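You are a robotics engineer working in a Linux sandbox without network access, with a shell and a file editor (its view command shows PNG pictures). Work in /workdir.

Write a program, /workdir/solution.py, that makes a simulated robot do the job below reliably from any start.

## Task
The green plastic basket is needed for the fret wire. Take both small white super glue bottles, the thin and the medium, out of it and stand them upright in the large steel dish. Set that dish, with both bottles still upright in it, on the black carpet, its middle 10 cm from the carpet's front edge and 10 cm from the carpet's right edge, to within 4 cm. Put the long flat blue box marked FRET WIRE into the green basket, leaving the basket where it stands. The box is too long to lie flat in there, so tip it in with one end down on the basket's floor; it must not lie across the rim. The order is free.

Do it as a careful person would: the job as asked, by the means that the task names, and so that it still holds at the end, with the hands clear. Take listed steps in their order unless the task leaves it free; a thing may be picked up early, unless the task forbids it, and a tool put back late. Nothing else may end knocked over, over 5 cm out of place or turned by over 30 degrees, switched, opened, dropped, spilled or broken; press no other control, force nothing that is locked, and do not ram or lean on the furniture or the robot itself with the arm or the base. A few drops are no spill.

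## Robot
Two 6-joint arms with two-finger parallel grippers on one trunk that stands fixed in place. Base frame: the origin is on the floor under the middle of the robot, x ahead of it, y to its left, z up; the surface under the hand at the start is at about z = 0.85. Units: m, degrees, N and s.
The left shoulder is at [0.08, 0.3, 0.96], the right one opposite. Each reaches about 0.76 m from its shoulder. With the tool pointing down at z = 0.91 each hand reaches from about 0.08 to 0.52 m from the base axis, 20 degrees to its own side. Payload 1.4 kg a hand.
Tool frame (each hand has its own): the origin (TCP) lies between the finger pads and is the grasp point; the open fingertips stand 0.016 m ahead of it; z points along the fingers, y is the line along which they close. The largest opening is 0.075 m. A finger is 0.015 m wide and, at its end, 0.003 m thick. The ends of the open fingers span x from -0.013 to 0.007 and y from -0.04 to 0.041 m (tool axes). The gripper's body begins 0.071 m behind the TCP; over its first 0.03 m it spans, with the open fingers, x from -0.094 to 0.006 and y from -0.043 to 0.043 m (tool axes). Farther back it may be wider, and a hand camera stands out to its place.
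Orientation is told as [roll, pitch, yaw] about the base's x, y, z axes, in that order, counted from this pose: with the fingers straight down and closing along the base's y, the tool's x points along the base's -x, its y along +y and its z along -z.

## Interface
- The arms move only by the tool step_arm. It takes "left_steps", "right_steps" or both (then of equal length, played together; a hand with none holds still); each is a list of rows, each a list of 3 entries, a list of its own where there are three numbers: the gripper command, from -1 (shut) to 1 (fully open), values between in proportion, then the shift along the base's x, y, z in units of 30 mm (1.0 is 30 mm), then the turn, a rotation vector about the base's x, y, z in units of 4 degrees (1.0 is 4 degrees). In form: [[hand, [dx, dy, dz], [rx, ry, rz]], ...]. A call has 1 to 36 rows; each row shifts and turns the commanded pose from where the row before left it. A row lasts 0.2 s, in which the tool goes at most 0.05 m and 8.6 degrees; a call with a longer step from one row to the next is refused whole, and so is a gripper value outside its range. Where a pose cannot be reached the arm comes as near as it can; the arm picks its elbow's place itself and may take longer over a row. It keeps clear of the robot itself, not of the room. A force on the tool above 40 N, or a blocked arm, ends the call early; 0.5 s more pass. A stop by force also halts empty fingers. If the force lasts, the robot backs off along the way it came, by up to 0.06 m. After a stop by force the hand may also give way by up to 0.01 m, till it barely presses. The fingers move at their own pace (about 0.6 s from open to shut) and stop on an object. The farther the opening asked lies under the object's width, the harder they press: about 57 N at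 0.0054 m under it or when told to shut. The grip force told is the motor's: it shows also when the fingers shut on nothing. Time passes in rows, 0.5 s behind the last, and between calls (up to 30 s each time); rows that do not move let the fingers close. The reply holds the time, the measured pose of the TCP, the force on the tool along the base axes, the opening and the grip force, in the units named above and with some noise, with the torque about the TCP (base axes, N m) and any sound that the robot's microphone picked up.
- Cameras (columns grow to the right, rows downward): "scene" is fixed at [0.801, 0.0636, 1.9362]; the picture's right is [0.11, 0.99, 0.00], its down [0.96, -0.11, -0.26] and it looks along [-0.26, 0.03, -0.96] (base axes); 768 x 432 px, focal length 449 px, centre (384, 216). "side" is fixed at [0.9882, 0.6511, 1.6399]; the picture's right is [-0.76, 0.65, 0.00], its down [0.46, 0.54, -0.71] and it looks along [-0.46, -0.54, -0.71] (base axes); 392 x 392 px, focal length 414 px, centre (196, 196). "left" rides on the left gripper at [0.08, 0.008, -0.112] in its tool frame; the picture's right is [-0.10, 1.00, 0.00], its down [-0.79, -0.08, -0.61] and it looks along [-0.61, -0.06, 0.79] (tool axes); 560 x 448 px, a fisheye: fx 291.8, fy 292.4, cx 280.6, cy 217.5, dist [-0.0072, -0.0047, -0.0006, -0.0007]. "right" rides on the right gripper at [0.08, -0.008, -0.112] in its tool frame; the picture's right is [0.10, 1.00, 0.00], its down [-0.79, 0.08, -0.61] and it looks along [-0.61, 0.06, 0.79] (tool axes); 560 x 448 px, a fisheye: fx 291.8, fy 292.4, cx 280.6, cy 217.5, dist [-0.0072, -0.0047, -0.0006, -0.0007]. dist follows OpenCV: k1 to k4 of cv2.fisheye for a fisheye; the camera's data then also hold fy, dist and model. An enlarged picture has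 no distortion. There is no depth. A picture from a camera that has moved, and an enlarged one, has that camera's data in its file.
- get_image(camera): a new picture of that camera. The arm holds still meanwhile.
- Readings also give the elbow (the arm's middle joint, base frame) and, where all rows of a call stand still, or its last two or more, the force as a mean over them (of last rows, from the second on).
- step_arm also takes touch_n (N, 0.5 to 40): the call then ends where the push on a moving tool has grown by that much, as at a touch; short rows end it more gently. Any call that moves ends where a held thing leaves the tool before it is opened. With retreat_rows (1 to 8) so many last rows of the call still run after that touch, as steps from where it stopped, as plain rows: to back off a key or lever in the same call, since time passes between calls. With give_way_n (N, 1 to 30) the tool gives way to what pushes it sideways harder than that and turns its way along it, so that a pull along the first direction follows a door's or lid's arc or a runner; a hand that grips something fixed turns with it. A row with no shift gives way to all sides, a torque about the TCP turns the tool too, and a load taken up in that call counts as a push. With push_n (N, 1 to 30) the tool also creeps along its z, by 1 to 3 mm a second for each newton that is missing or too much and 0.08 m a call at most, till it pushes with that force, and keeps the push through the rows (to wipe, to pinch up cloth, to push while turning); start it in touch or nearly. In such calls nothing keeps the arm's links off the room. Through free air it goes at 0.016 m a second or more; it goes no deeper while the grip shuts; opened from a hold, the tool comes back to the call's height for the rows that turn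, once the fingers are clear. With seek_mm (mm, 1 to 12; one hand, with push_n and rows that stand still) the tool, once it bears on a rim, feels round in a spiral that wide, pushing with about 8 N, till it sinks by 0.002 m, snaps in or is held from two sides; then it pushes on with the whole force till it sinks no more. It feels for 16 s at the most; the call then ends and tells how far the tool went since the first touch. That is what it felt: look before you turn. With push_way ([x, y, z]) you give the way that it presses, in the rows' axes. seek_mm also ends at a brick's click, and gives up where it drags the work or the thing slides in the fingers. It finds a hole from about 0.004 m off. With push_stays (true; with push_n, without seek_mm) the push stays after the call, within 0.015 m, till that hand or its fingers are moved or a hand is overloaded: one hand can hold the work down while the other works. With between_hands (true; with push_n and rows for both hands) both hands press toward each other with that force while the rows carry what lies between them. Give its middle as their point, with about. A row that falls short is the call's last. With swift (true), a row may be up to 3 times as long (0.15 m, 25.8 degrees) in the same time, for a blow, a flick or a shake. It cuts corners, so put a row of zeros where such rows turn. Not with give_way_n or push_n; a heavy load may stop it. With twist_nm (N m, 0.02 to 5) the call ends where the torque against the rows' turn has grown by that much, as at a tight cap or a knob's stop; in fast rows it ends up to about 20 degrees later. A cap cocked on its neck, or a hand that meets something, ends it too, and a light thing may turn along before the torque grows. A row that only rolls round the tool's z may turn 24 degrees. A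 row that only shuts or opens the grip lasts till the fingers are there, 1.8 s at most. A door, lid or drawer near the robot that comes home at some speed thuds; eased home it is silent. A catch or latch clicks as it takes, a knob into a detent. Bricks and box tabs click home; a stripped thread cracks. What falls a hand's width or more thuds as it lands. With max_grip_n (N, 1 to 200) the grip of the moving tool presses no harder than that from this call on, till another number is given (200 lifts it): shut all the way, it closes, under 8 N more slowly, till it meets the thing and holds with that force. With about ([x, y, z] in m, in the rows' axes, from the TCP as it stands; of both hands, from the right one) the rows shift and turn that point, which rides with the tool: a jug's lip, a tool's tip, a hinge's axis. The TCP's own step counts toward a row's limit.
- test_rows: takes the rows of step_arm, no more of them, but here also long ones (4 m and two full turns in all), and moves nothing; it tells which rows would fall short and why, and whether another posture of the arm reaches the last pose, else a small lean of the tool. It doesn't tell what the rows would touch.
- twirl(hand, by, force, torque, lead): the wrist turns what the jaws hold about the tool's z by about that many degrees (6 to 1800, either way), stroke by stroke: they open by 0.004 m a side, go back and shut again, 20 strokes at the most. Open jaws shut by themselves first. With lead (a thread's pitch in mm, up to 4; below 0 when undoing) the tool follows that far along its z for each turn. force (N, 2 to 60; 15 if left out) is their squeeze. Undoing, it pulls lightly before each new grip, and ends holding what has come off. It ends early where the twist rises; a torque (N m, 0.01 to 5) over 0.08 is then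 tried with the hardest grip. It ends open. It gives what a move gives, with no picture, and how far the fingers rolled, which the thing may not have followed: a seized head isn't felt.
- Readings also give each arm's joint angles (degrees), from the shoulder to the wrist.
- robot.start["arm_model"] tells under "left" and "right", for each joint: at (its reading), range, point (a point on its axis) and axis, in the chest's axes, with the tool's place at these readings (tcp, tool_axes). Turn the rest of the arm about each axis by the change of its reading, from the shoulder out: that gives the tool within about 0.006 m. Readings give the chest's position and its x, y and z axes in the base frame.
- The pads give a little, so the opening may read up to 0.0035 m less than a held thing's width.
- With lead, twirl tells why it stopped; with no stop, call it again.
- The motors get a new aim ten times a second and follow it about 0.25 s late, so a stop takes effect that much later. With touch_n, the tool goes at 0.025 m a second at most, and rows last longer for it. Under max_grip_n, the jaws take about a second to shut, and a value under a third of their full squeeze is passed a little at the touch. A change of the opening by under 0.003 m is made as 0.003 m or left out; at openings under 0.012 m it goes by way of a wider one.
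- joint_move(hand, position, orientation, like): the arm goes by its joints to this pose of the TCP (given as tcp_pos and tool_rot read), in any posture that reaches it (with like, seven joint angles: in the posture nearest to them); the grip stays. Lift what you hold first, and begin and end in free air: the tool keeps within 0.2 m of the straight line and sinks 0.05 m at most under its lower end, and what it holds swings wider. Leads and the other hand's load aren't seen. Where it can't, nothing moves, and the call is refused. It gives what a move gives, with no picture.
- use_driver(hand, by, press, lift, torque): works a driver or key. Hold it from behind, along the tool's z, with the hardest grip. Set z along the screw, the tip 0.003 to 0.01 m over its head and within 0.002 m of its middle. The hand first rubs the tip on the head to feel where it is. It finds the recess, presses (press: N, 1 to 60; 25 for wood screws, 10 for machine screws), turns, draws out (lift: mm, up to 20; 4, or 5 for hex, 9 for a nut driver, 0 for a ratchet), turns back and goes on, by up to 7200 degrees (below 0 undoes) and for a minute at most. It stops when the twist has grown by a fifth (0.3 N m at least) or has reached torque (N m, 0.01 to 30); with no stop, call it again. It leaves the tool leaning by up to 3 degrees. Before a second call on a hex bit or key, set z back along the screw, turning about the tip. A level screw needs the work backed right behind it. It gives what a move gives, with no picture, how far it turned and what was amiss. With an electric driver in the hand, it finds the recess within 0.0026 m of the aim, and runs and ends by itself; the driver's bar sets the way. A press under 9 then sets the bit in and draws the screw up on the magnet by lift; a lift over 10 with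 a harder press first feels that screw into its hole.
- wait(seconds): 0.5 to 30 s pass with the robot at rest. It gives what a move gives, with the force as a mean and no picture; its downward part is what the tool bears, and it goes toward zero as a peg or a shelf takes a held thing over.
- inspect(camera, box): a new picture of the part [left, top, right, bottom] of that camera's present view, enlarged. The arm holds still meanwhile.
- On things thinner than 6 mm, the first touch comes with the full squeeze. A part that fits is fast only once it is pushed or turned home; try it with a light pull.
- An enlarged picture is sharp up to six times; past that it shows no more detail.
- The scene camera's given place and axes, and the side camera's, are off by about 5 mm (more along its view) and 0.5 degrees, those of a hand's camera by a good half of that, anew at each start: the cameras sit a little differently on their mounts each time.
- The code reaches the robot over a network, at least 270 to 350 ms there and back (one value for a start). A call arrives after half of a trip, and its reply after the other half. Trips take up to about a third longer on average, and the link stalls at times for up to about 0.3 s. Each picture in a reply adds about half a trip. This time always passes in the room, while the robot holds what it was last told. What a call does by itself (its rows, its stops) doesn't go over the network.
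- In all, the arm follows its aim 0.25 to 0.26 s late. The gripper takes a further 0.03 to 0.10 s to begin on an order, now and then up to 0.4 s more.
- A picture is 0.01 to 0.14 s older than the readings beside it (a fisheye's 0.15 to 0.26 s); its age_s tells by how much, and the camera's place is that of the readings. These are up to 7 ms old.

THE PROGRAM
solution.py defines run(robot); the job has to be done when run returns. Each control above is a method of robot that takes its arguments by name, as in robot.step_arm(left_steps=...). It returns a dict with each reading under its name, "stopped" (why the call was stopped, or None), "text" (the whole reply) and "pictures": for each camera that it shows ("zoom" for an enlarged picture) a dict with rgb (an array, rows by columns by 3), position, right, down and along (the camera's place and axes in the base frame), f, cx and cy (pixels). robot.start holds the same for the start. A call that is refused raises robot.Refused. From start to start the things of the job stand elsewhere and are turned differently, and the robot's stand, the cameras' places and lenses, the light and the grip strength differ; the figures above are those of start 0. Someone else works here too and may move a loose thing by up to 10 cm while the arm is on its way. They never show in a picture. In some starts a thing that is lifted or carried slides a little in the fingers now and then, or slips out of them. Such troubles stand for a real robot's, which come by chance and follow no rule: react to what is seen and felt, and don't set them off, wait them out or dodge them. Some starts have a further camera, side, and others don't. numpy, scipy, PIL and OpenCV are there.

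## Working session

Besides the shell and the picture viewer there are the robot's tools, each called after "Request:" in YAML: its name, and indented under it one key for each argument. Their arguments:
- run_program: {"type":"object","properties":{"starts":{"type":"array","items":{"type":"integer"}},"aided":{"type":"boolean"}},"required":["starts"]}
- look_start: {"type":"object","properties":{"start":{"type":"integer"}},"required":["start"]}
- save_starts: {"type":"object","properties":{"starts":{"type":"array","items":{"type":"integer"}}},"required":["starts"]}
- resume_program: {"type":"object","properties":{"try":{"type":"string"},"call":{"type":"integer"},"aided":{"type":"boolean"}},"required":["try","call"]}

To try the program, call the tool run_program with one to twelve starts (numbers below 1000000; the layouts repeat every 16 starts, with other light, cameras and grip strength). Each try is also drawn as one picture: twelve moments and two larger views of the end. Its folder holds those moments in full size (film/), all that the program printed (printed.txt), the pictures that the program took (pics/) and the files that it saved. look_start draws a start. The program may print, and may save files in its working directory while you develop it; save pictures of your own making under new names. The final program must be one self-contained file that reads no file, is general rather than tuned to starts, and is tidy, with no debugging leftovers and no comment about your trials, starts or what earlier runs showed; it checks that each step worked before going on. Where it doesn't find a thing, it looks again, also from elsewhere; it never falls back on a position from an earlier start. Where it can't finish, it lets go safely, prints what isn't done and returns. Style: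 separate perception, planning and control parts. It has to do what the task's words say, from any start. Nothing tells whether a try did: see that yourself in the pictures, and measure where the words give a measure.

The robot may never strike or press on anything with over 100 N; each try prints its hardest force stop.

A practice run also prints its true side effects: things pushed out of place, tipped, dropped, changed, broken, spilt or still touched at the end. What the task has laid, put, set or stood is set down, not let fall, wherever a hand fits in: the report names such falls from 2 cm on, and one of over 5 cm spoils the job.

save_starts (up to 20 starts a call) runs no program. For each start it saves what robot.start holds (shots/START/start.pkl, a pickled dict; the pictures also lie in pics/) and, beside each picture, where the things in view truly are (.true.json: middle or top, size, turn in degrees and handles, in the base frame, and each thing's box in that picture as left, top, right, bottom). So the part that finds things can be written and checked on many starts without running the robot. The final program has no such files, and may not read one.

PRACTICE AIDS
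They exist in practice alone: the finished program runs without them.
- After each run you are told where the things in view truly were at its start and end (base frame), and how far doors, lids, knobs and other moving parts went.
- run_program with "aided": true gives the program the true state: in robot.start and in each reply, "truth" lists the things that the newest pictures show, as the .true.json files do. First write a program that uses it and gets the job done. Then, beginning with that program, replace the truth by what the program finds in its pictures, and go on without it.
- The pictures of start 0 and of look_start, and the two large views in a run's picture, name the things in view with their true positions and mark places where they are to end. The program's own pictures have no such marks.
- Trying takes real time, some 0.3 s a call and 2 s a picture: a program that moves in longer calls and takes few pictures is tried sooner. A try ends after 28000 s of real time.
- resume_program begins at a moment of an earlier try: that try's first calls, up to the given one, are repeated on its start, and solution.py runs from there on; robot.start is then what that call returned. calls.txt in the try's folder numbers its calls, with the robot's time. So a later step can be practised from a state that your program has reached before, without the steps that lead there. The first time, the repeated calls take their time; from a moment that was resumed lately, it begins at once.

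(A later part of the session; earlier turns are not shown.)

```bash
cd /workdir && cat dev/parts/a_common.py dev/parts/d_control.py
```

```text
"""Move two glue bottles from a basket into a dish, set the dish on the carpet and
tip the fret wire box into the basket.

The file has five parts: geometry, perception, planning, control and the job itself.
Lengths are in metres and angles in radians unless a name says otherwise.
"""
from contextlib import suppress
from copy import copy
from dataclasses import dataclass, replace
from itertools import permutations
from typing import Callable

import cv2
import numpy as np
from scipy import ndimage
from scipy.spatial.transform import Rotation

# ======================================================================================
# Geometry: poses and the shapes of the things and of the hand
# ======================================================================================

BENCH_Z = 0.85
CARPET_THICKNESS = 0.006
GOAL_FROM_EDGES = 0.10
UP = np.array([0.0, 0.0, 1.0])
TOOL_DOWN = np.diag([-1.0, 1.0, -1.0])
FULL_OPENING = 0.075
DEG = np.pi / 180
X, Y, Z = 0, 1, 2


def turn(axis, angle):
    """Rotation matrices about one of the coordinate axes."""
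    angle = np.asarray(angle, float)
    i, j = (axis + 1) % 3, (axis + 2) % 3
    rot = np.zeros(angle.shape + (3, 3))
    rot[..., axis, axis] = 1
    rot[..., i, i] = rot[..., j, j] = np.cos(angle)
    rot[..., j, i] = np.sin(angle)
    rot[..., i, j] = -np.sin(angle)
    return rot


def spin(vector):
    """The rotation matrix of a rotation vector."""
    return Rotation.from_rotvec(vector).as_matrix()


def spin_of(rot):
    """The rotation vector of a rotation matrix."""
    return Rotation.from_matrix(rot).as_rotvec()


def vec(x, y, z=0.0):
    """Stack coordinates, which may be arrays, into points."""
    return np.stack(np.broadcast_arrays(x, y, z), -1).astype(float)


def length(vectors):
    return np.linalg.norm(vectors, axis=-1)


def wrapped(angle, period=2 * np.pi):
    return (angle + period / 2) % period - period / 2


class Pose:
    """A place and an orientation, or a whole array of them."""

    def __init__(self, pos=(0.0, 0.0, 0.0), rot=np.eye(3)):
        pos, rot = np.asarray(pos, float), np.asarray(rot, float)
        shape = np.broadcast_shapes(pos.shape[:-1], rot.shape[:-2])
        self.pos = np.broadcast_to(pos, shape + (3,))
        self.rot = np.broadcast_to(rot, shape + (3, 3))

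    def __getitem__(self, index):
        return Pose(self.pos[index], self.rot[index])

    def __matmul__(self, other):
        return Pose(self.pos + (self.rot @ other.pos[..., None])[..., 0], self.rot @ other.rot)

    def inverse(self):
        back = np.swapaxes(self.rot, -1, -2)
        return Pose(-(back @ self.pos[..., None])[..., 0], back)

    def place(self, points):
        """Points given in this frame, told in the outer frame."""
        return points @ np.swapaxes(self.rot, -1, -2) + self.pos[..., None, :]

    def shifted(self, by):
        return Pose(self.pos + by, self.rot)

    def backed(self, distance):
        """Drawn back along its own z axis."""
        return self.shifted(-distance * self.rot[..., Z])

    def raised(self, distance):
        """Moved as nearly upward as it can without leaving its own x-z plane."""
        way = UP - self.rot[..., Y] * self.rot[..., Z, Y, None]
        return self.shifted(distance * way / (length(way)[..., None] + 1e-9))

    def nudged(self, by):
        """Shifted by the first three numbers, and turned about its own origin by the last three."""
        return Pose(self.pos + by[..., :3], spin(by[..., 3:]) @ self.rot)

    def nudge_to(self, other):
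        return np.concatenate([other.pos - self.pos, spin_of(other.rot @ np.swapaxes(self.rot, -1, -2))], -1)

    @property
    def yaw(self):
        return np.arctan2(self.rot[..., Y, X], self.rot[..., X, X])


def line(*stops):
    """Closely spaced poses along straight lines through the given poses."""
    pos, rot = [stops[0].pos[None]], [stops[0].rot[None]]
    for a, b in zip(stops, stops[1:]):
        step = a.nudge_to(b)
        count = int(max(length(step[:3]) / 0.008, length(step[3:]) / (3 * DEG))) + 1
        between = a.nudged(np.linspace(0, 1, count + 1)[1:, None] * step)
        pos.append(between.pos)
        rot.append(between.rot)
    return Pose(np.concatenate(pos), np.concatenate(rot))


def both(a, b):
    """Signed distance to the overlap of two regions that meet at right angles."""
    return np.hypot(np.maximum(a, 0), np.maximum(b, 0)) + np.minimum(np.maximum(a, b), 0)


def ring(radius, z, count):
    angle = np.arange(count) * 2 * np.pi / count
    return vec(radius * np.cos(angle), radius * np.sin(angle), z)


def grid(*axes):
    """Every combination of the given values, as one flat array for each axis."""
    return [values.ravel() for values in np.meshgrid(*axes, indexing="ij")]


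def balls(points, radius):
    """Rows of x, y, z and radius: the form in which moving shapes are tested."""
    return np.column_stack([points, np.broadcast_to(radius, len(points))])


@dataclass(eq=False)
class Thing:
    """A loose thing. Its frame lies in the middle of its underside, z up, x lengthwise."""

    pose: Pose

    @property
    def xy(self):
        return self.pose.pos[:2]

    def distance(self, points):
        """Signed distance from points in the base frame to the thing's surface."""
        local = (points - self.pose.pos) @ self.pose.rot
        return self.local_distance(local[..., X], local[..., Y], local[..., Z])


class Basket(Thing):
    NAME = "basket"
    LENGTH, WIDTH, HEIGHT, WALL, FLOOR, CORNER = 0.13, 0.10, 0.07, 0.003, 0.004, 0.008

    def encloses(self, points):
        """Whether points lie within the rim, as seen from above."""
        local = (points - self.pose.pos) @ self.pose.rot
        return (abs(local[..., X]) < self.LENGTH / 2) & (abs(local[..., Y]) < self.WIDTH / 2)

    def local_distance(self, x, y, z):
        outside = both(abs(x) - self.LENGTH / 2, abs(y) - self.WIDTH / 2)
        wall = both(abs(outside + self.WALL / 2) - self.WALL / 2, z - self.HEIGHT)
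        return np.minimum(wall, both(outside, z - self.FLOOR))


class Dish(Thing):
    NAME = "dish"
    RIM_RADIUS, FOOT_RADIUS, HEIGHT, WALL, FLOOR = 0.074, 0.064, 0.042, 0.005, 0.014
    LENGTH = 2 * FOOT_RADIUS
    BALLS = np.vstack([balls(ring(RIM_RADIUS - 0.004, HEIGHT - 0.004, 28), 0.004),
                       balls(ring(FOOT_RADIUS - 0.004, 0.004, 20), 0.004)])

    @classmethod
    def wall_radius(cls, z):
        """Radius of the middle of the flared wall."""
        return cls.FOOT_RADIUS + (cls.RIM_RADIUS - cls.FOOT_RADIUS) * z / cls.HEIGHT - cls.WALL / 2

    def encloses(self, points):
        """Whether points lie within the rim, as seen from above."""
        return length(points[..., :2] - self.xy) < self.RIM_RADIUS - 0.002

    def local_distance(self, x, y, z):
        radius = np.hypot(x, y)
        across = abs(radius - self.wall_radius(np.minimum(z, self.HEIGHT))) - self.WALL / 2
        return np.minimum(both(across, z - self.HEIGHT), both(radius - self.FOOT_RADIUS, z - self.FLOOR))


class Bottle(Thing):
    NAME = "bottle"
    LENGTH, HEIGHT = 0.028, 0.112
    STAGES = ((0.014, 0.0, 0.059), (0.0095, 0.059, 0.075), (0.004, 0.075, 0.112))
    BALLS = np.vstack([balls(ring(0.011, 0.003, 8), 0.003),
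                       balls(vec(0, 0, [0.014, 0.03, 0.046]), 0.014),
                       balls(vec(0, 0, [0.066, 0.083, 0.096, 0.108]), [0.0095, 0.005, 0.004, 0.004])])

    @property
    def upright(self):
        return self.pose.rot[Z, Z] > np.cos(10 * DEG)

    def stands_in(self, vessel):
        return self.upright and vessel.encloses(self.pose.pos)

    def local_distance(self, x, y, z):
        radius = np.hypot(x, y)
        return np.min([both(radius - r, np.maximum(low - z, z - high)) for r, low, high in self.STAGES], 0)


class Box(Thing):
    NAME = "box"
    LENGTH, WIDTH, HEIGHT = 0.16, 0.05, 0.014
    BALLS = balls(vec(*grid(np.linspace(-0.077, 0.077, 12), [-0.022, 0, 0.022], [0.003, 0.011])), 0.003)

    @property
    def flat(self):
        return self.pose.rot[Z, Z] > np.cos(4 * DEG)

    def tipped_into(self, basket):
        """Whether one end is down on the basket's floor."""
        ends = self.pose.place(vec([-self.LENGTH / 2, self.LENGTH / 2], 0))
        foot = ends[ends[:, Z].argmin()]
        return not self.flat and basket.encloses(foot) and foot[Z] < basket.pose.pos[Z] + 0.02

    def local_distance(self, x, y, z):
        outside = both(abs(x) - self.LENGTH / 2, abs(y) - self.WIDTH / 2)
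        return both(outside, abs(z - self.HEIGHT / 2) - self.HEIGHT / 2)


@dataclass
class Carpet:
    """The carpet's front right corner; x runs back along its right edge, y along its front."""

    NAME = "carpet"
    pose: Pose

    @property
    def goal(self):
        return self.pose.place(vec([GOAL_FROM_EDGES], GOAL_FROM_EDGES))[0]

    def depth(self, points):
        """How far points lie inside the carpet's edges; negative beside it."""
        local = (points - self.pose.pos) @ self.pose.rot
        return -both(-local[..., X], -local[..., Y])

    def ground(self, points):
        """Height of the bench or the carpet under points."""
        return BENCH_Z + CARPET_THICKNESS * (self.depth(points) > 0)


@dataclass
class Room:
    """The carpet and the loose things, as far as they are known."""

    carpet: Carpet
    things: list

    def all(self, *kinds):
        return [thing for thing in self.things if isinstance(thing, kinds)]

    def one(self, kind):
        return next(iter(self.all(kind)), None)

    def without(self, *things):
        return Room(self.carpet, [thing for thing in self.things if thing not in things])

    def plus(self, *things):
        return Room(self.carpet, self.things + list(things))

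    @property
    def complete(self):
        return [len(self.all(kind)) for kind in (Basket, Dish, Box, Bottle)] == [1, 1, 1, 2]

    @property
    def vessels(self):
        return self.all(Basket, Dish)

    def group(self, thing):
        """The vessel that a thing is, or is in, and all that is in it; else the thing alone."""
        for vessel in self.vessels:
            if vessel is thing or vessel.encloses(thing.pose.pos):
                return [vessel] + [other for other in self.all(Bottle, Box) if vessel.encloses(other.pose.pos)]
        return [thing]

    def floor(self, points):
        """Height of what lies under points: the bench, the carpet or a vessel's floor."""
        height = self.carpet.ground(points)
        for vessel in self.vessels:
            height = np.where(vessel.encloses(points), vessel.pose.pos[Z] + vessel.FLOOR, height)
        return height

    def clearance(self, poses, shape, ground=True):
        """Least gap between a shape of balls at each pose and the things and the ground."""
        points = poses.place(shape[:, :3])
        gap = np.full(points.shape[:-1], 1.0)
        if ground:
            gap = points[..., Z] - (self.carpet.ground(points) if self.carpet else BENCH_Z)
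        for thing in self.things:
            near = (abs(points - thing.pose.pos) < 0.16).all(-1)
            gap[near] = np.minimum(gap[near], thing.distance(points[near]))
        return (gap - shape[:, 3]).min(-1)


class Hand:
    """The gripper's shape in the tool frame; its body is the palm, the wrist, the camera's stalk and the camera."""

    TIP = 0.016
    FRONT_EDGE = 0.007
    BODY = np.vstack([balls(vec(*grid(np.linspace(-0.082, -0.006, 5), np.linspace(-0.033, 0.033, 5), [-0.083])), 0.014),
                      balls(vec(-0.044, 0, [-0.115, -0.145, -0.175, -0.21]), 0.04),
                      balls(vec(np.linspace(0.0, 0.07, 6), 0, np.linspace(-0.135, -0.126, 6)), 0.016),
                      balls(vec([0.088], 0, -0.122), 0.029)])
    BODY_CORNERS = vec(*grid([-0.09, 0.006], [-0.045, 0.045], [-0.071, -0.12]))

    @staticmethod
    def back_edge(from_tip):
        return -0.003 - 0.63 * from_tip - 12 * np.maximum(from_tip - 0.06, 0) ** 2

    @staticmethod
    def thickness(from_tip):
        return 0.003 + 0.18 * from_tip

    @classmethod
    def fingers(cls, opening):
        rows = []
        for from_tip in (0.0015, 0.008, 0.016, 0.026, 0.037, 0.05, 0.065, 0.082, 0.098):
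            radius = cls.thickness(from_tip) / 2
            back, front = cls.back_edge(from_tip) + radius, cls.FRONT_EDGE - radius
            x = np.linspace(back, front, int((front - back) / 0.016) + 2)
            for side in (-1, 1):
                rows.append(balls(vec(x, side * (opening / 2 + radius), cls.TIP - from_tip), radius))
        return np.vstack(rows)

    @classmethod
    def shape(cls, opening):
        return np.vstack([cls.fingers(opening), cls.BODY])


# ======================================================================================
# Control: calibrating and moving the soft arms, gripping and setting down
# ======================================================================================

class Setback(Exception):
    """A step did not go as planned; the job looks again and plans anew."""


class Calibration:
    """A Kalman filter that learns, from the hand cameras, how the arms differ from their readings.

    An arm's twelve errors are the sum of a part that both arms share, as the scene camera is off,
    of the arm's own part, and of a passing part that holds for the present posture alone.
    """

    SHARED = np.array([0.015, 0.015, 0.004] + [0.0] * 9)
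    OWN = np.append([0.005] * 3 + [0.004] * 3, np.radians([0.7, 0.3, 0.3, 2.5, 2.8, 2.5]))
    PASSING = np.append([0.004, 0.004, 0.003] + [0.0] * 6, np.radians([1.2, 1.2, 1.8]))
    UNKNOWN = np.diag(np.concatenate([SHARED, OWN, OWN, PASSING]) ** 2)
    NOISE = np.diag(np.array([0.001] * 3 + [0.015] * 3) ** 2)

    def __init__(self):
        self.values, self.covariance = np.zeros(48), self.UNKNOWN

    @staticmethod
    def parts(side):
        return np.kron([1, side == "left", side == "right", 1], np.eye(12))

    def errors(self, side):
        return self.parts(side) @ self.values

    def slopes(self, arm):
        """How the tool's pose changes with each of the filter's values."""
        changed = [arm.nominal.adjusted(errors) for errors in self.errors(arm.side) + 1e-5 * np.eye(12)]
        return 1e5 * np.column_stack([arm.tool.nudge_to(kin.tool(arm.joints)) for kin in changed]) @ self.parts(arm.side)

    def spread(self, arm):
        """How uncertain the tool's pose is, along and about each axis."""
        slopes = self.slopes(arm)
        return np.sqrt(np.diag(slopes @ self.covariance @ slopes.T))

    def learn(self, arm, seen):
        slopes = self.slopes(arm)
        gain = self.covariance @ slopes.T @ np.linalg.inv(slopes @ self.covariance @ slopes.T + self.NOISE)
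        self.values = self.values + gain @ arm.tool.nudge_to(seen)
        self.covariance = self.covariance - gain @ slopes @ self.covariance

    def leave_posture(self):
        lasting = np.arange(48) < 36
        self.values = self.values * lasting
        self.covariance = self.covariance * np.outer(lasting, lasting) + self.UNKNOWN * ~lasting

    def doubt(self):
        self.covariance = self.covariance + 0.3 * self.UNKNOWN


class Arm:
    """One arm. Its joints trail their aim by a band of friction, so the aim is led by as much."""

    FRICTION_BAND = np.radians([0.22, 0.7, 0.35, 0.25, 0.33, 0.25])
    ROW_SECONDS, ROW_UNITS, MOST_ROWS = 0.2, np.array([0.03] * 3 + [4 * DEG] * 3), 36
    TURN_SPEED = 24 * DEG
    BORNE = 0.009

    def __init__(self, robot, side, calibration):
        self.robot, self.side, self.calibration = robot, side, calibration
        self.nominal = Kinematics(robot.start["arm_model"][side], np.array(robot.start["chest position"]))
        self.read(robot.start)
        self.opening = self.width
        self.aim = self.joints
        self.lead = np.zeros(6)

    def read(self, reply):
        turned = Rotation.from_euler("xyz", reply[f"{self.side}_tool_rot"], degrees=True)
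        self.reading = Pose(reply[f"{self.side}_tcp_pos"], turned.as_matrix() @ TOOL_DOWN)
        self.joints = self.nominal.joints(self.reading)
        self.width = reply[f"{self.side}_grip_width"]

    @property
    def kin(self):
        """The kinematics of the true arm, as far as its errors are known."""
        return self.nominal.adjusted(self.calibration.errors(self.side))

    @property
    def tool(self):
        return self.kin.tool(self.joints)

    @property
    def parked(self):
        return abs(self.joints - self.nominal.parked).max() < 5 * DEG

    def joints_for(self, tools):
        joints = self.kin.nearest(tools)
        miss = tools.nudge_to(self.kin.tool(joints))
        if length(miss[..., :3]).max() > 0.015 or length(miss[..., 3:]).max() > 12 * DEG:
            raise Setback(f"the {self.side} arm cannot reach the pose")
        return joints

    def send(self, steps, **options):
        command = float(np.clip(2 * self.opening / FULL_OPENING - 1, -1, 1))
        rows = [[command, row[:3], row[3:]] for row in (steps / self.ROW_UNITS).tolist()]
        reply = self.robot.step_arm(**{f"{self.side}_steps": rows}, **options)
        self.read(reply)
        if reply["stopped"]:
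            self.aim = self.joints + self.lead
            raise Setback(f"the {self.side} arm {reply['stopped']}")

    def follow(self, path, speed, pressing=False):
        """Run along a path of joint angles, starting and ending gently.

        While pressing on something, the arm's falling short is not taken for an error of aim.
        """
        def steps_along(joints):
            tools = self.nominal.tool(joints)
            return tools[:-1].nudge_to(tools[1:])

        steps = steps_along(path)
        seconds = np.maximum(length(steps[:, :3]) / speed, length(steps[:, 3:]) / self.TURN_SPEED)
        seconds = np.append(0, np.cumsum(seconds + 1e-6))
        share = np.linspace(0, 1, int(seconds[-1] / self.ROW_SECONDS) + 3)
        moments = seconds[-1] * (share - 0.4 * np.sin(2 * np.pi * share) / (2 * np.pi))
        wanted = np.column_stack([np.interp(moments, seconds, angles) for angles in path.T])
        aims, leads = [self.aim], [self.lead]
        for before, after in zip(wanted, wanted[1:]):
            leads.append(np.clip(leads[-1] + 4 * (after - before), -self.FRICTION_BAND, self.FRICTION_BAND))
            aims.append(np.clip(after + leads[-1], *self.nominal.limits.T))
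        steps = steps_along(np.array(aims))
        for first in range(0, len(steps), self.MOST_ROWS):
            last = min(first + self.MOST_ROWS, len(steps))
            self.aim, self.lead = aims[last], leads[last]
            self.send(steps[first:last])
        if not pressing:
            self.aim = self.aim + 0.5 * (self.joints + self.lead - self.aim)

    def trace(self, tools, speed):
        """Run through an array of tool poses."""
        self.follow(np.vstack([self.joints, self.joints_for(tools)[1:]]), speed)

    def glide(self, *stops, speed=0.05):
        """Go in straight lines through tool poses."""
        self.trace(line(self.tool, *stops), speed)

    def carry(self, tools):
        """Run through poses piece by piece, so that the sag under a load is made up for on the way."""
        for first in range(0, len(tools.pos) - 1, 6):
            self.trace(tools[first:first + 7], 0.05)

    def settle(self, target, speed=0.06):
        """Glide to a pose, and correct what the friction and the weight of a load leave over."""
        for _ in range(4):
            self.glide(target, speed=speed)
            miss = length(self.tool.pos - target.pos)
            if miss < 0.0025:
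                break
            if miss > 0.025 and self.opening > 0:
                raise Setback(f"the {self.side} arm is held back")

    def travel(self, room, end, load=None, speed=0.12):
        """Go through free air to a tool pose, or with None to the parking place; load is the balls of what is held."""
        self.calibration.leave_posture()
        shape = Hand.shape(max(self.width, self.opening))
        if load is not None:
            shape = np.vstack([shape, load])
        path = free_path(self.kin, room, shape, self.joints, self.nominal.parked if end is None else self.joints_for(end))
        if path is None:
            raise Setback(f"the {self.side} arm finds no clear way")
        self.follow(path, speed)

    def lift(self, height, speed=0.07):
        self.follow(self.kin.lift(self.joints, height), speed)

    def open(self, opening):
        self.opening = opening
        self.send(np.zeros((1, 6)))

    def shut(self, force):
        self.opening = 0.0
        self.send(np.zeros((2, 6)), max_grip_n=force)

    def holds(self):
        """Whether there is something between the shut fingers, once they have come to rest."""
        if self.opening == 0:
            with suppress(Setback):
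                self.send(np.zeros((5, 6)))
        return self.opening == 0 and self.width > 0.0015

    def feel_down(self, start, deepest, sag=0.0):
        """Go down from the pose start in small steps until something bears the hand.

        The arm then falls short of its aim: by its friction, and by the sag that a load had caused.
        """
        wanted = self.joints
        for depth in np.arange(0.008, deepest + sag, 0.004):
            below = start.shifted(-depth * UP)
            path = joint_line(wanted, self.joints_for(below))
            self.follow(path, 0.02, pressing=True)
            wanted = path[-1]
            if self.tool.pos[Z] - below.pos[Z] > self.BORNE + sag:
                eased = 0.7 * self.BORNE / (self.BORNE + sag)
                self.follow(joint_line(wanted, wanted + eased * (self.joints - wanted)), 0.02, pressing=True)
                self.aim = self.joints + self.lead
                return
        raise Setback(f"the {self.side} hand feels no ground")

    def lower_onto(self, target, sag=0.0):
        """Lower the tool to target and on, until something bears it."""
        above = target.shifted(0.014 * UP)
        self.settle(above, speed=0.04)
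        self.feel_down(above, 0.044, sag)
```

```bash
cd /workdir && cat dev/parts/c_planning.py
```

```text
# ======================================================================================
# Planning: kinematics, clearance, grasps and paths
# ======================================================================================

BOTTLE_OPENING, DISH_OPENING, BOX_OPENING, BOX_RELEASE_OPENING = 0.043, 0.036, 0.075, 0.06
DISH_FLARE = 20 * DEG
DISH_CARRY_HEIGHT = 0.022


class Kinematics:
    """Closed-form kinematics of one arm, measured off the robot's arm model.

    The six angles are heading, shoulder, elbow bend, wrist pitch, wrist yaw and roll.
    """

    LEAST_BEND = 12 * DEG

    def __init__(self, model, chest):
        moving = [i for i, (low, high) in enumerate(model["range"]) if high > low]
        at, ranges = np.radians(model["at"])[moving], np.radians(model["range"])[moving]
        point, axis = np.array(model["point"])[moving] + chest, np.array(model["axis"])[moving]
        tool = Pose(np.array(model["tcp"]) + chest, np.array(model["tool_axes"]).T)
        wrist = point[5] + axis[5] * ((point[4] - point[5]) @ axis[5])
        self.base = np.array([point[0, X], point[0, Y], point[1, Z]])
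        self.offset, self.upper = length(point[1] - self.base), length(point[2] - point[1])
        self.fore, self.neck = length(point[3] - point[2]), length(wrist - point[3])
        self.wrist, self.zero = tool.rot.T @ (wrist - tool.pos), np.zeros(6)
        self.shunned = []
        back = -tool.rot[:, Z]
        sense = np.sign([axis[0, Z], 1, 1, 1, axis[4] @ np.cross(axis[3], back), axis[5] @ back])
        self.limits = np.sort(self.joints(tool)[:, None] + sense[:, None] * (ranges - at[:, None]))
        self.limits[2, 0] = self.LEAST_BEND

    def adjusted(self, errors):
        """The same arm with twelve errors: a shift of its base, one of its tool and an offset in each joint."""
        other = copy(self)
        other.base, other.wrist, other.zero = self.base + errors[:3], self.wrist - errors[3:6], errors[6:]
        return other

    def joints(self, tool):
        """Joint angles for tool poses; a pose out of reach gets a negative elbow bend."""
        wrist = tool.pos + tool.rot @ self.wrist - self.base
        heading = np.arctan2(wrist[..., Y], wrist[..., X])
        rot = turn(Z, -heading) @ tool.rot @ TOOL_DOWN
        pitch = np.arctan2(rot[..., X, Z], rot[..., Z, Z])
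        yaw = np.arcsin(np.clip(-rot[..., Y, Z], -1, 1))
        roll = np.arctan2(rot[..., Y, X], rot[..., Y, Y])
        out = length(wrist[..., :2]) - self.offset + self.neck * np.sin(pitch)
        up = wrist[..., Z] + self.neck * np.cos(pitch)
        cosine = (out**2 + up**2 - self.upper**2 - self.fore**2) / (2 * self.upper * self.fore)
        bend = np.arccos(np.clip(cosine, -1, 1)) - np.maximum(cosine - 1, 0)
        shoulder = np.arctan2(out, up) - np.arctan2(self.fore * np.sin(bend), self.upper + self.fore * np.cos(bend))
        return np.stack([heading, shoulder, bend, np.pi + pitch - shoulder - bend, yaw, roll], -1) - self.zero

    def nearest(self, tool):
        """The same within the joints' ranges; at a limit the orientation gives way before the place does."""
        for _ in range(6):
            joints = np.clip(self.joints(tool), *(self.limits + [DEG, -DEG]).T)
            tool = Pose(tool.pos, self.tool(joints).rot)
        return joints

    def tool(self, joints):
        heading, shoulder, bend, nod, yaw, roll = np.moveaxis(joints + self.zero, -1, 0)
        pitch = shoulder + bend + nod - np.pi
        out = self.upper * np.sin(shoulder) + self.fore * np.sin(shoulder + bend) - self.neck * np.sin(pitch)
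        up = self.upper * np.cos(shoulder) + self.fore * np.cos(shoulder + bend) - self.neck * np.cos(pitch)
        rot = turn(Z, heading) @ turn(Y, pitch) @ turn(X, yaw) @ turn(Z, roll) @ TOOL_DOWN
        wrist = vec((out + self.offset) * np.cos(heading), (out + self.offset) * np.sin(heading), up)
        return Pose(self.base + wrist - rot @ self.wrist, rot)

    def spare(self, joints):
        """The angle by which the tightest joint stays inside its range."""
        return np.minimum(joints - self.limits[:, 0], self.limits[:, 1] - joints).min(-1)

    def reach(self, *tools):
        """The least spare angle over several poses, or several arrays of poses."""
        return np.min(np.broadcast_arrays(*[self.spare(self.joints(tool)) for tool in tools]), 0)

    def disliked(self, tool):
        """A penalty for poses near those at which this arm has failed before."""
        apart = [length(self.joints(tool) - joints) for joints in self.shunned]
        return 2 * sum(shortfall(angle, 40 * DEG) for angle in apart)

    def lift(self, joints, height):
        """A path that lifts the tool straight up as far as it reaches, and then by the shoulder."""
        tool = self.tool(joints)
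        straight = self.joints(line(tool, tool.shifted(height * UP)))
        straight = straight[:max(1, np.argmax(np.append(self.spare(straight), -1) < DEG))]
        missing = tool.pos[Z] + height - self.tool(straight[-1]).pos[Z]
        swung = straight[-1] - [0, missing / length(tool.pos - self.base), 0, 0, 0, 0]
        return np.concatenate([straight, joint_line(straight[-1], swung)[1:]])

    @property
    def parked(self):
        """Joint angles that swing the arm aside, out of the scene camera's way."""
        return np.radians([np.sign(self.base[Y]) * 80, 5, 85, 65, 0, 0])


def in_hand(thing, grip):
    """The balls of a held thing in the tool frame; grip is the tool's pose on the thing."""
    return balls(grip.inverse().place(thing.BALLS[:, :3]), thing.BALLS[:, 3])


def shortfall(value, ample):
    """A rating that is 0 where a value is ample and falls, ever faster, to -1 where it is nil."""
    return -np.maximum(1 - value / ample, 0) ** 2


def reach_merit(spare):
    return np.where(spare > 3 * DEG, 2 * shortfall(spare, 18 * DEG), -np.inf)


def rate(kin, room, shape, *tools, ground=True):
    """Merit of arrays of tool poses that belong together; minus infinity if one is impossible."""
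    rating = reach_merit(kin.reach(*tools)) + kin.disliked(tools[0])
    able = np.isfinite(rating)
    if able.any():
        gap = np.min([room.clearance(tool[able], shape, ground) for tool in tools], 0)
        rating[able] += np.where(gap > -0.007, 5 * shortfall(gap, 0.015) + 2000 * np.minimum(gap, 0), -np.inf)
    return rating


def joint_line(*stops):
    """Closely spaced joint angles along straight lines through the given ones."""
    parts = [stops[0][None]]
    for a, b in zip(stops, stops[1:]):
        parts.append(np.linspace(a, b, int(abs(b - a).max() / (1.5 * DEG)) + 2)[1:])
    return np.concatenate(parts)


def free_path(kin, room, shape, start, end):
    """The lowest joint path from start to end that stays well clear of everything, or None."""
    ends = kin.tool(np.array([start, end]))
    end_gaps = room.clearance(ends, shape)
    heights = (0, 0.02, 0.04, 0.07, 0.11, 0.16)
    for ample, leeway in ((0.025, 0.003), (0.015, 0.006), (0.008, 0.012)):
        for first, last in sorted(zip(*grid(heights, heights)), key=sum):
            rise, fall = kin.lift(start, first), kin.lift(end, last)[::-1]
            path = np.concatenate([rise, joint_line(rise[-1], fall[0])[1:-1], fall])
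            tools = kin.tool(path)
            from_ends = length((tools.pos[:, None] - ends.pos)[..., :2])
            needed = np.minimum(ample, (end_gaps - leeway + 0.2 * from_ends).min(-1))
            if (room.clearance(tools, shape) > needed).all():
                return path
    return None


@dataclass
class Transfer:
    """One arm takes a thing at start by a grip (the tool's pose on it) and sets it at goal."""

    side: str
    grip: Pose
    opening: float
    start: Pose
    goal: Pose
    merit: float
    route: Pose = None


def best_of(plans):
    return max((plan for plan in plans if plan and np.isfinite(plan.merit)), key=lambda plan: plan.merit, default=None)


def lift_height(room, thing):
    """How far a thing has to rise to clear the walls round it."""
    foot = thing.pose.place(thing.BALLS[:, :3])[:, Z].min() - 0.003
    walls = [vessel.pose.pos[Z] + vessel.HEIGHT for vessel in room.vessels
             if vessel.encloses(thing.pose.place(thing.BALLS[:, :3])).any()]
    return max(walls + [foot + 0.02]) + 0.016 - foot


# ---- bottles -------------------------------------------------------------------------

SPOT_ANGLES = np.arange(0, 360, 20) * DEG
SPOTS = vec(0.029 * np.cos(SPOT_ANGLES), 0.029 * np.sin(SPOT_ANGLES), Dish.FLOOR)


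def bottle_grip(height, heading, pitch):
    return Pose(height * UP, turn(Z, heading) @ turn(Y, -pitch) @ TOOL_DOWN)


def bottle_approach(tool):
    """Where the hand looks on its way to a bottle: well above the nozzle, then beside it."""
    return tool.backed(0.04).raised(0.07), tool.raised(0.04)


def bottle_descent(tool):
    """Where a held bottle waits above its place: well above the dish's rim, then just above it."""
    return tool.backed(0.03).shifted(0.055 * UP), tool.shifted(0.045 * UP)


def bottle_grips(arms, room, bottle):
    """For each arm and each way of holding a bottle, the best heading; as transfers without a goal."""
    if bottle.upright:
        holds = grid([0.048], [0.0], [BOTTLE_OPENING], np.arange(20, 56, 5) * DEG)
    else:
        holds = grid([0.036, 0.05], [0.0, 0.006], [BOTTLE_OPENING, 0.037], np.arange(-100, 101, 10) * DEG)
    others, alone = room.without(bottle), Room(room.carpet, [Bottle(Pose())])
    plans = []
    for height, back, opening, pitch in zip(*holds):
        grips, shape = bottle_grip(height, np.arange(0, 360, 5) * DEG, pitch).backed(back), Hand.shape(opening)
        if alone.clearance(grips[0], shape, ground=False) < 0.003:
            continue
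        tools = bottle.pose @ grips
        poses = tools, tools.raised(0.02), *bottle_approach(tools), tools.shifted(lift_height(room, bottle) * UP)
        liking = (-0.8 * abs(abs(pitch) - 30 * DEG) - 40 * back - 100 * (BOTTLE_OPENING - opening)
                  - 5 * bottle.upright * max(pitch - 45 * DEG, 0))
        for side, kin in arms.items():
            rating = rate(kin, others, shape, *poses) + liking
            plans.append(Transfer(side, grips[rating.argmax()], opening, bottle.pose, None, rating.max()))
    return sorted((plan for plan in plans if np.isfinite(plan.merit)), key=lambda plan: -plan.merit)


def filling_merits(arms, room, bottles, places):
    """How well the bottles can be taken, in the given order, and stood in a dish at each place."""
    spots = Pose(places[:, None] + Dish.FLOOR * UP, turn(Z, np.arange(0, 360, 20) * DEG))
    total = np.zeros(len(places))
    for bottle in bottles:
        best, plans, room = np.full(len(places), -np.inf), bottle_grips(arms, room, bottle), room.without(bottle)
        for plan in plans:
            kin, tools = arms[plan.side], spots[best < plan.merit] @ plan.grip
            rating = np.minimum(rate(kin, room, Hand.BODY, tools), reach_merit(kin.reach(*bottle_descent(tools))))
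            best[best < plan.merit] = np.maximum(best[best < plan.merit], plan.merit + rating.max(-1))
        total += best
    return total


def filling_merit(arms, room, bottles, places):
    """The same for the better order."""
    return np.max([filling_merits(arms, room, order, places) for order in permutations(bottles)], 0)


def bottle_goals(kin, room, dish, grip, opening):
    """Poses for standing a bottle in the dish, by spot (rows) and heading, and their merits."""
    goals = Pose((dish.pose.pos + SPOTS)[:, None], turn(Z, np.arange(0, 360, 15) * DEG))
    tools = goals @ grip
    rating = rate(kin, room, Hand.shape(opening), tools, *bottle_descent(tools), bottle_approach(tools)[0])
    gap = room.without(dish).clearance(goals[:, 0], Bottle.BALLS, ground=False)
    return goals, rating + np.where(gap > 0.006, 3 * shortfall(gap, 0.03), -np.inf)[:, None]


def spot_merits(arms, room, dish, second_to_come):
    """How well a bottle on each spot leaves room for the hand that carries the dish, and for the second bottle."""
    merits = np.zeros(len(SPOTS))
    carry = plan_dish_to_goal(arms, room.without(*room.all(Bottle)), dish)
    if carry:
        tool, shape = carry.start @ carry.grip, Hand.shape(DISH_OPENING)
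        for index, spot in enumerate(SPOTS):
            standing = Room(room.carpet, [Bottle(Pose(dish.pose.pos + spot))])
            merits[index] = 2 * shortfall(standing.clearance(line(tool, *dish_approach(tool)[::-1]), shape, False).min(), 0.028)
    if not second_to_come:
        return merits
    usual, ahead = bottle_grip(0.048, 0.0, 35 * DEG), []
    for spot in SPOTS:
        later = room.without(*room.all(Bottle)).plus(Bottle(Pose(dish.pose.pos + spot)))
        ahead.append(max((bottle_goals(kin, later, dish, usual, BOTTLE_OPENING)[1].max(-1) + merits).max()
                         for kin in arms.values()))
    return merits + np.maximum(ahead, -10)


def with_bottle_goal(arms, room, plan, dish, spots):
    """The transfer with the best goal in the dish for its grip."""
    goals, rating = bottle_goals(arms[plan.side], room, dish, plan.grip, plan.opening)
    rating += spots[:, None]
    return replace(plan, goal=goals[np.unravel_index(rating.argmax(), rating.shape)], merit=plan.merit + rating.max())


def plan_bottle(arms, room, bottle, dish, spots):
    """The best way to stand a bottle in the dish."""
    best = None
    for plan in bottle_grips(arms, room, bottle):
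        if best is None or plan.merit + spots.max() > best.merit:
            best = best_of([best, with_bottle_goal(arms, room.without(bottle), plan, dish, spots)])
    return best


def open_places(room, bare):
    """The bare places at which something of the dish's size would stay clear of the things."""
    return bare[room.clearance(Pose(bare), Dish.BALLS, ground=False) > 0.012]


def relay_goals(kin, room, plan, places):
    """Poses for laying a held bottle down, nozzle toward the arm, or standing it up, and their merits."""
    index, heading = grid(np.arange(len(places)), np.arange(0, 360, 30) * DEG)
    standing = Pose(places[index], turn(Z, heading))
    index, swerve = grid(np.arange(len(places)), np.arange(-60, 61, 20) * DEG)
    inward, pointing = kin.base - places[index], plan.grip.rot[:, Z]
    bed = Pose(places[index] + Bottle.LENGTH / 2 * UP, turn(Z, np.arctan2(inward[:, Y], inward[:, X]) + swerve))
    lying = bed @ Pose([-0.045, 0, 0], turn(Y, np.pi / 2) @ turn(Z, -np.arctan2(pointing[Y], pointing[X])))
    again = bed @ Pose([0, 0, 0.005], turn(Y, 35 * DEG) @ TOOL_DOWN)
    regrip = rate(kin, room, Hand.shape(BOTTLE_OPENING), again, *bottle_approach(again), ground=False)
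    for goals, later in ((standing, 0.0), (lying, regrip - 0.5 * abs(swerve) - 1)):
        tools = goals @ plan.grip
        rating = rate(kin, room, Hand.shape(plan.opening), tools, *bottle_descent(tools), *bottle_approach(tools))
        yield goals, rating + later - 4 * length(goals.pos - plan.start.pos)


def plan_bottle_relay(arms, room, bottle, dish, spots, bare):
    """Put a bottle on a bare place from which it can be stood in the dish; the merit counts that, too."""
    others = room.without(bottle)
    places = open_places(others, bare)
    plans = []
    for plan in bottle_grips(arms, room, bottle)[:10] if len(places) else ():
        for goals, rating in relay_goals(arms[plan.side], others, plan, places):
            plans.append(replace(plan, goal=goals[rating.argmax()], merit=plan.merit + rating.max()))
    best, later = None, room.without(*room.all(Bottle))
    for plan in sorted(plans, key=lambda plan: -plan.merit)[:6]:
        if np.isfinite(plan.merit) and (best is None or plan.merit > best.merit + 4):
            relayed = Bottle(plan.goal)
            onward = plan_bottle(arms, later.plus(relayed), relayed, dish, np.zeros(len(SPOTS)))
            best = best_of([best, onward and replace(plan, merit=plan.merit + onward.merit + spots.max())])
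    return best


def hindrance(arms, room, bottle, other):
    """How much harder another bottle makes it to take this one."""
    crowded, alone = ([plan.merit for plan in bottle_grips(arms, scene, bottle)] + [-40] for scene in (room, room.without(other)))
    return max(alone) - max(crowded)


# ---- the dish ------------------------------------------------------------------------

DISH_TILTS = np.arange(0, 56, 5) * DEG
DISH_YAWS = np.arange(0, 360, 10) * DEG


def dish_grip(tilt, sense):
    """A pinch on the wall at the dish's +x side, tilted along the wall by tilt."""
    rot = turn(Y, DISH_FLARE) @ turn(Z, -sense * np.pi / 2) @ turn(Y, -tilt) @ TOOL_DOWN
    tip = rot @ np.array([Hand.FRONT_EDGE, 0, Hand.TIP])
    z = Dish.FLOOR + 0.005 - tip[Z]
    return Pose([Dish.wall_radius(z), 0, z], rot)


def dish_approach(tool):
    """Where the hand looks on its way to the dish's wall: well above the rim, then just above it."""
    return tool.backed(0.065).shifted(0.03 * UP), tool.backed(0.03).shifted(0.018 * UP)


def dish_stations(kin, room, grip, places):
    """Merit of gripping the dish at each place (rows), from each direction (columns)."""
    tools = Pose(places[:, None], turn(Z, DISH_YAWS)) @ grip
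    return rate(kin, room, Hand.shape(DISH_OPENING), tools, *dish_approach(tools), tools.shifted(0.03 * UP))


def dish_route(kin, room, grip, start, end, caution):
    """Poses along which the dish goes low from start to end, round what is in the way.

    Returns the route and its risk, or None. It is a risk to pass over other things or toward the
    bench's front edge; height and length count by caution.
    """
    shape = np.vstack([Hand.shape(Dish.WALL), in_hand(Dish, grip)])
    lowest = max(start.pos[Z], end.pos[Z]) + DISH_CARRY_HEIGHT
    a, b = vec(*start.pos[:2], lowest), vec(*end.pos[:2], lowest)
    share = np.linspace(0, 1, 31)[:, None]
    across, along = grid(np.arange(-0.4, 0.41, 0.04), [-0.4, 0, 0.4])
    bows = across[:, None] * np.cross(UP, b - a) / max(length(b - a), 1e-3) + along[:, None] * (b - a)
    places = a + share * (b - a) + 2 * share * (1 - share) * bows[:, None]
    routes = Pose(places, turn(Z, start.yaw + share[:, 0] * wrapped(end.yaw - start.yaw)))
    routes = routes[kin.reach(routes @ grip).min(-1) > 2 * DEG]
    if not len(routes.pos):
        return None
    tools = routes @ grip
    end_gaps = room.clearance(tools[0, [0, -1]], shape)
    needed = np.minimum(0.016, (end_gaps - 0.002 + 0.15 * length(routes.pos[..., None, :] - [a, b])).min(-1))
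    rises = np.zeros(needed.shape)
    blocked = np.ones(needed.shape, bool)
    for rise in (0.0, 0.007, 0.015, 0.025, 0.04, 0.06, 0.085, 0.12):
        rises[blocked] = rise
        blocked[blocked] = room.clearance(tools[blocked].shifted(rise * UP), shape) < needed[blocked]
    apart = length(routes.pos[:, :, None] - routes.pos[:, None])
    rises = np.maximum((rises[:, None] - 0.5 * np.maximum(apart - 0.02, 0)).max(-1), 0)
    strides = length(np.gradient(routes.pos, axis=1))
    below = vec(routes.pos[..., X], routes.pos[..., Y], BENCH_Z + 0.007)
    over = [(thing.distance(below) < Dish.FOOT_RADIUS) * (30 if isinstance(thing, Basket) else 10) for thing in room.things]
    routes = routes.shifted(rises[..., None] * UP)
    spare = kin.reach(routes @ grip).min(-1)
    risk = (caution * (25 * rises.max(-1) + 0.8 * strides.sum(-1)) + (sum(over) * strides).sum(-1)
            + 80 * (min(a[X], b[X]) - routes.pos[..., X].min(-1)) - 1.5 * shortfall(spare, 10 * DEG))
    risk[blocked.any(-1) | (spare < 2 * DEG)] = np.inf
    return (routes[risk.argmin()], risk.min()) if np.isfinite(risk.min()) else None


def dish_options(arms):
    """Every arm with every grip on the dish, and how much that grip is liked."""
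    for side, kin in arms.items():
        for tilt, sense in zip(*grid(DISH_TILTS, (-1, 1))):
            yield side, kin, dish_grip(tilt, sense), -1.5 * abs(tilt - 15 * DEG)


def plan_dish(arms, room, dish, places, bonus, caution, tries=8):
    """The best way to carry the dish with what is in it to one of the places, each with its bonus."""
    around, away = room.without(dish), room.without(*room.group(dish))
    swing = abs(wrapped(DISH_YAWS[:, None] - DISH_YAWS))
    plans = []
    for side, kin, grip, liking in dish_options(arms):
        at_end = dish_stations(kin, away, grip, places) + bonus[:, None]
        if np.isfinite(at_end).any():
            at_start = dish_stations(kin, around, grip, dish.pose.pos[None])[0]
            total = at_start[:, None, None] + at_end - 0.3 * swing[:, None] + liking
            first, place, last = np.unravel_index(total.argmax(), total.shape)
            start = Pose(dish.pose.pos, turn(Z, DISH_YAWS[first]))
            goal = Pose(places[place], turn(Z, DISH_YAWS[last]))
            plans.append(Transfer(side, grip, DISH_OPENING, start, goal, total.max()))
    best = None
    for plan in sorted(plans, key=lambda plan: -plan.merit)[:tries]:
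        if np.isfinite(plan.merit) and (best is None or plan.merit > best.merit):
            found = dish_route(arms[plan.side], away, plan.grip, plan.start, plan.goal, caution)
            if found:
                best = best_of([best, replace(plan, route=found[0], merit=plan.merit - found[1])])
    return best


def goal_places(arms, carpet):
    """The goal, and places a little short of it that are easier to reach, with a penalty each."""
    short = np.arange(0.005, 0.026, 0.005)
    places, penalties = [carpet.goal[None]], [[0.0]]
    for kin in arms.values():
        inward = vec(*(kin.base - carpet.goal)[:2])
        places.append(carpet.goal + short[:, None] * inward / length(inward))
        penalties.append(-(short / 0.016) ** 2)
    return np.vstack(places), np.concatenate(penalties)


def plan_dish_to_goal(arms, room, dish, tries=8):
    return plan_dish(arms, room, dish, *goal_places(arms, room.carpet), caution=2.5, tries=tries)


def plan_dish_staging(arms, room, dish, bare):
    """Carry the dish to one of the bare places from which it can be filled and taken to the goal.

    The merit counts the filling and the way on to the goal, too.
    """
    bottles, load = room.all(Bottle), room.group(dish)[1:]
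    around, later = room.without(dish, *load), room.without(dish, *bottles)
    places = open_places(around, bare[length(bare - dish.pose.pos) > 0.05])
    comfort = (filling_merit(arms, around, [bottle for bottle in around.all(Bottle) if bottle.upright], places)
               + 3 * shortfall(around.clearance(Pose(places), Dish.BALLS, ground=False), 0.04))
    if not all(bottle.upright for bottle in bottles):
        comfort -= 30 * np.maximum(np.min([length(places - kin.base) for kin in arms.values()], 0) - 0.48, 0)
    places, comfort = places[np.isfinite(comfort)], comfort[np.isfinite(comfort)]
    goals, penalties = goal_places(arms, room.carpet)
    onward, hither = np.full((2, len(places)), -np.inf)
    for _, kin, grip, liking in dish_options(arms):
        at_goal = (dish_stations(kin, later, grip, goals).max(-1) + penalties).max()
        at_start = dish_stations(kin, room.without(dish), grip, dish.pose.pos[None]).max()
        if np.isfinite(max(at_goal, at_start)):
            between = dish_stations(kin, later, grip, places).max(-1) + liking
            onward, hither = np.maximum(onward, between + at_goal), np.maximum(hither, between + at_start)
    promise = comfort + onward + hither - 1.5 * length(places - room.carpet.goal)
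    plans = []
    while np.isfinite(promise).any() and len(plans) < 16:
        index = promise.argmax()
        promise[length(places - places[index]) < 0.045] = -np.inf
        staged = Dish(Pose(places[index]))
        final = plan_dish_to_goal(arms, later.plus(staged), staged, tries=4)
        bonus = np.array([comfort[index] + final.merit]) if final else None
        plans.append(final and plan_dish(arms, room, dish, places[[index]], bonus, 2.5 if load else 0.7))
    return best_of(plans)


# ---- the box -------------------------------------------------------------------------

def box_grip(along, facing, lean):
    """A pinch across the box, whose -x end is the one that will go down."""
    rot = turn(Z, facing) @ turn(Y, -lean) @ TOOL_DOWN
    tips = np.array([[Hand.FRONT_EDGE, 0, Hand.TIP], [Hand.back_edge(0.0), 0, Hand.TIP]])
    return Pose(vec(along, 0, 0.002 - (rot[..., Z, :] @ tips.T).min(-1)), rot)


def box_approach(tool):
    return tool.backed(0.085), tool.backed(0.04)


def box_descent(tool):
    return tool.shifted(0.088 * UP)


def box_rest(basket, quarter):
    """The box with one end on the basket's floor and its underside just over the facing rim."""
    inner = (Basket.WIDTH if quarter % 2 else Basket.LENGTH) - 2 * Basket.WALL
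    run = inner - 0.021
    slope = np.arctan2(Basket.HEIGHT - Basket.FLOOR, run) + 3 * DEG
    foot = Pose([inner / 2 - run, 0, Basket.FLOOR], turn(Y, -slope))
    return basket.pose @ Pose(rot=turn(Z, quarter * np.pi / 2)) @ foot @ Pose([Box.LENGTH / 2, 0, 0])


def box_goals(kin, room, basket, grips):
    """Each way for the box to rest in the basket, with the merit of putting it so by each grip."""
    for quarter in range(4):
        goal = box_rest(basket, quarter)
        tools = goal @ grips
        rating = rate(kin, room, Hand.shape(BOX_RELEASE_OPENING), tools, *box_approach(tools), box_descent(tools))
        yield goal, rating - 0.5 * (quarter % 2)


def box_grips(arms, room, box):
    """For each arm, each end of the box and each opening, a transfer with an array of grips and their merits."""
    along, facing, lean = grid(np.arange(-0.015, 0.061, 0.015), [0, np.pi], np.arange(-40, 51, 5) * DEG)
    grips = box_grip(along, facing, lean)
    liking = -1.2 * abs(lean - 5 * DEG) - 8 * abs(along - 0.015) - 60 * np.maximum(abs(along - 0.015) - 0.015, 0)
    for flip, opening in zip(*grid([0, np.pi], [BOX_OPENING, BOX_RELEASE_OPENING])):
        start = box.pose @ Pose(rot=turn(Z, flip))
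        tools = start @ grips
        for side, kin in arms.items():
            rating = rate(kin, room.without(box), Hand.shape(opening), tools, *box_approach(tools),
                          tools.shifted(lift_height(room, box) * UP), ground=False)
            yield Transfer(side, grips, opening, start, None, rating + liking - 100 * (BOX_OPENING - opening))


def plan_box(arms, room, box, basket):
    """The best way to take the box and tip it into the basket."""
    plans = []
    for options in box_grips(arms, room, box):
        for goal, rating in box_goals(arms[options.side], room.without(box), basket, options.grip):
            total = options.merit + rating
            plans.append(replace(options, grip=options.grip[total.argmax()], goal=goal, merit=total.max()))
    return best_of(plans)


def plan_box_relay(arms, room, box, basket, bare):
    """Lay the box on a bare place from which it can be tipped into the basket; the merit counts that, too."""
    others = room.without(box)
    places = open_places(others, bare)
    index, heading = grid(np.arange(len(places)), np.arange(0, 360, 30) * DEG)
    goals = Pose(places[index], turn(Z, heading))
    plans = []
    for options in box_grips(arms, room, box) if len(places) else ():
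        grip = options.grip[options.merit.argmax()]
        tools = goals @ grip
        rating = options.merit.max() - 6 * length(goals.pos - basket.pose.pos) + rate(
            arms[options.side], others, Hand.shape(BOX_OPENING), tools, *box_approach(tools), box_descent(tools), ground=False)
        plans += [replace(options, grip=grip, goal=goals[best], merit=rating[best]) for best in np.argsort(-rating)[:40:8]]
    best = None
    for plan in sorted(plans, key=lambda plan: -plan.merit)[:20]:
        if np.isfinite(plan.merit) and (best is None or plan.merit > best.merit):
            relayed = Box(plan.goal)
            onward = plan_box(arms, others.plus(relayed), relayed, basket)
            best = best_of([best, onward and replace(plan, merit=plan.merit + onward.merit)])
    return best
```

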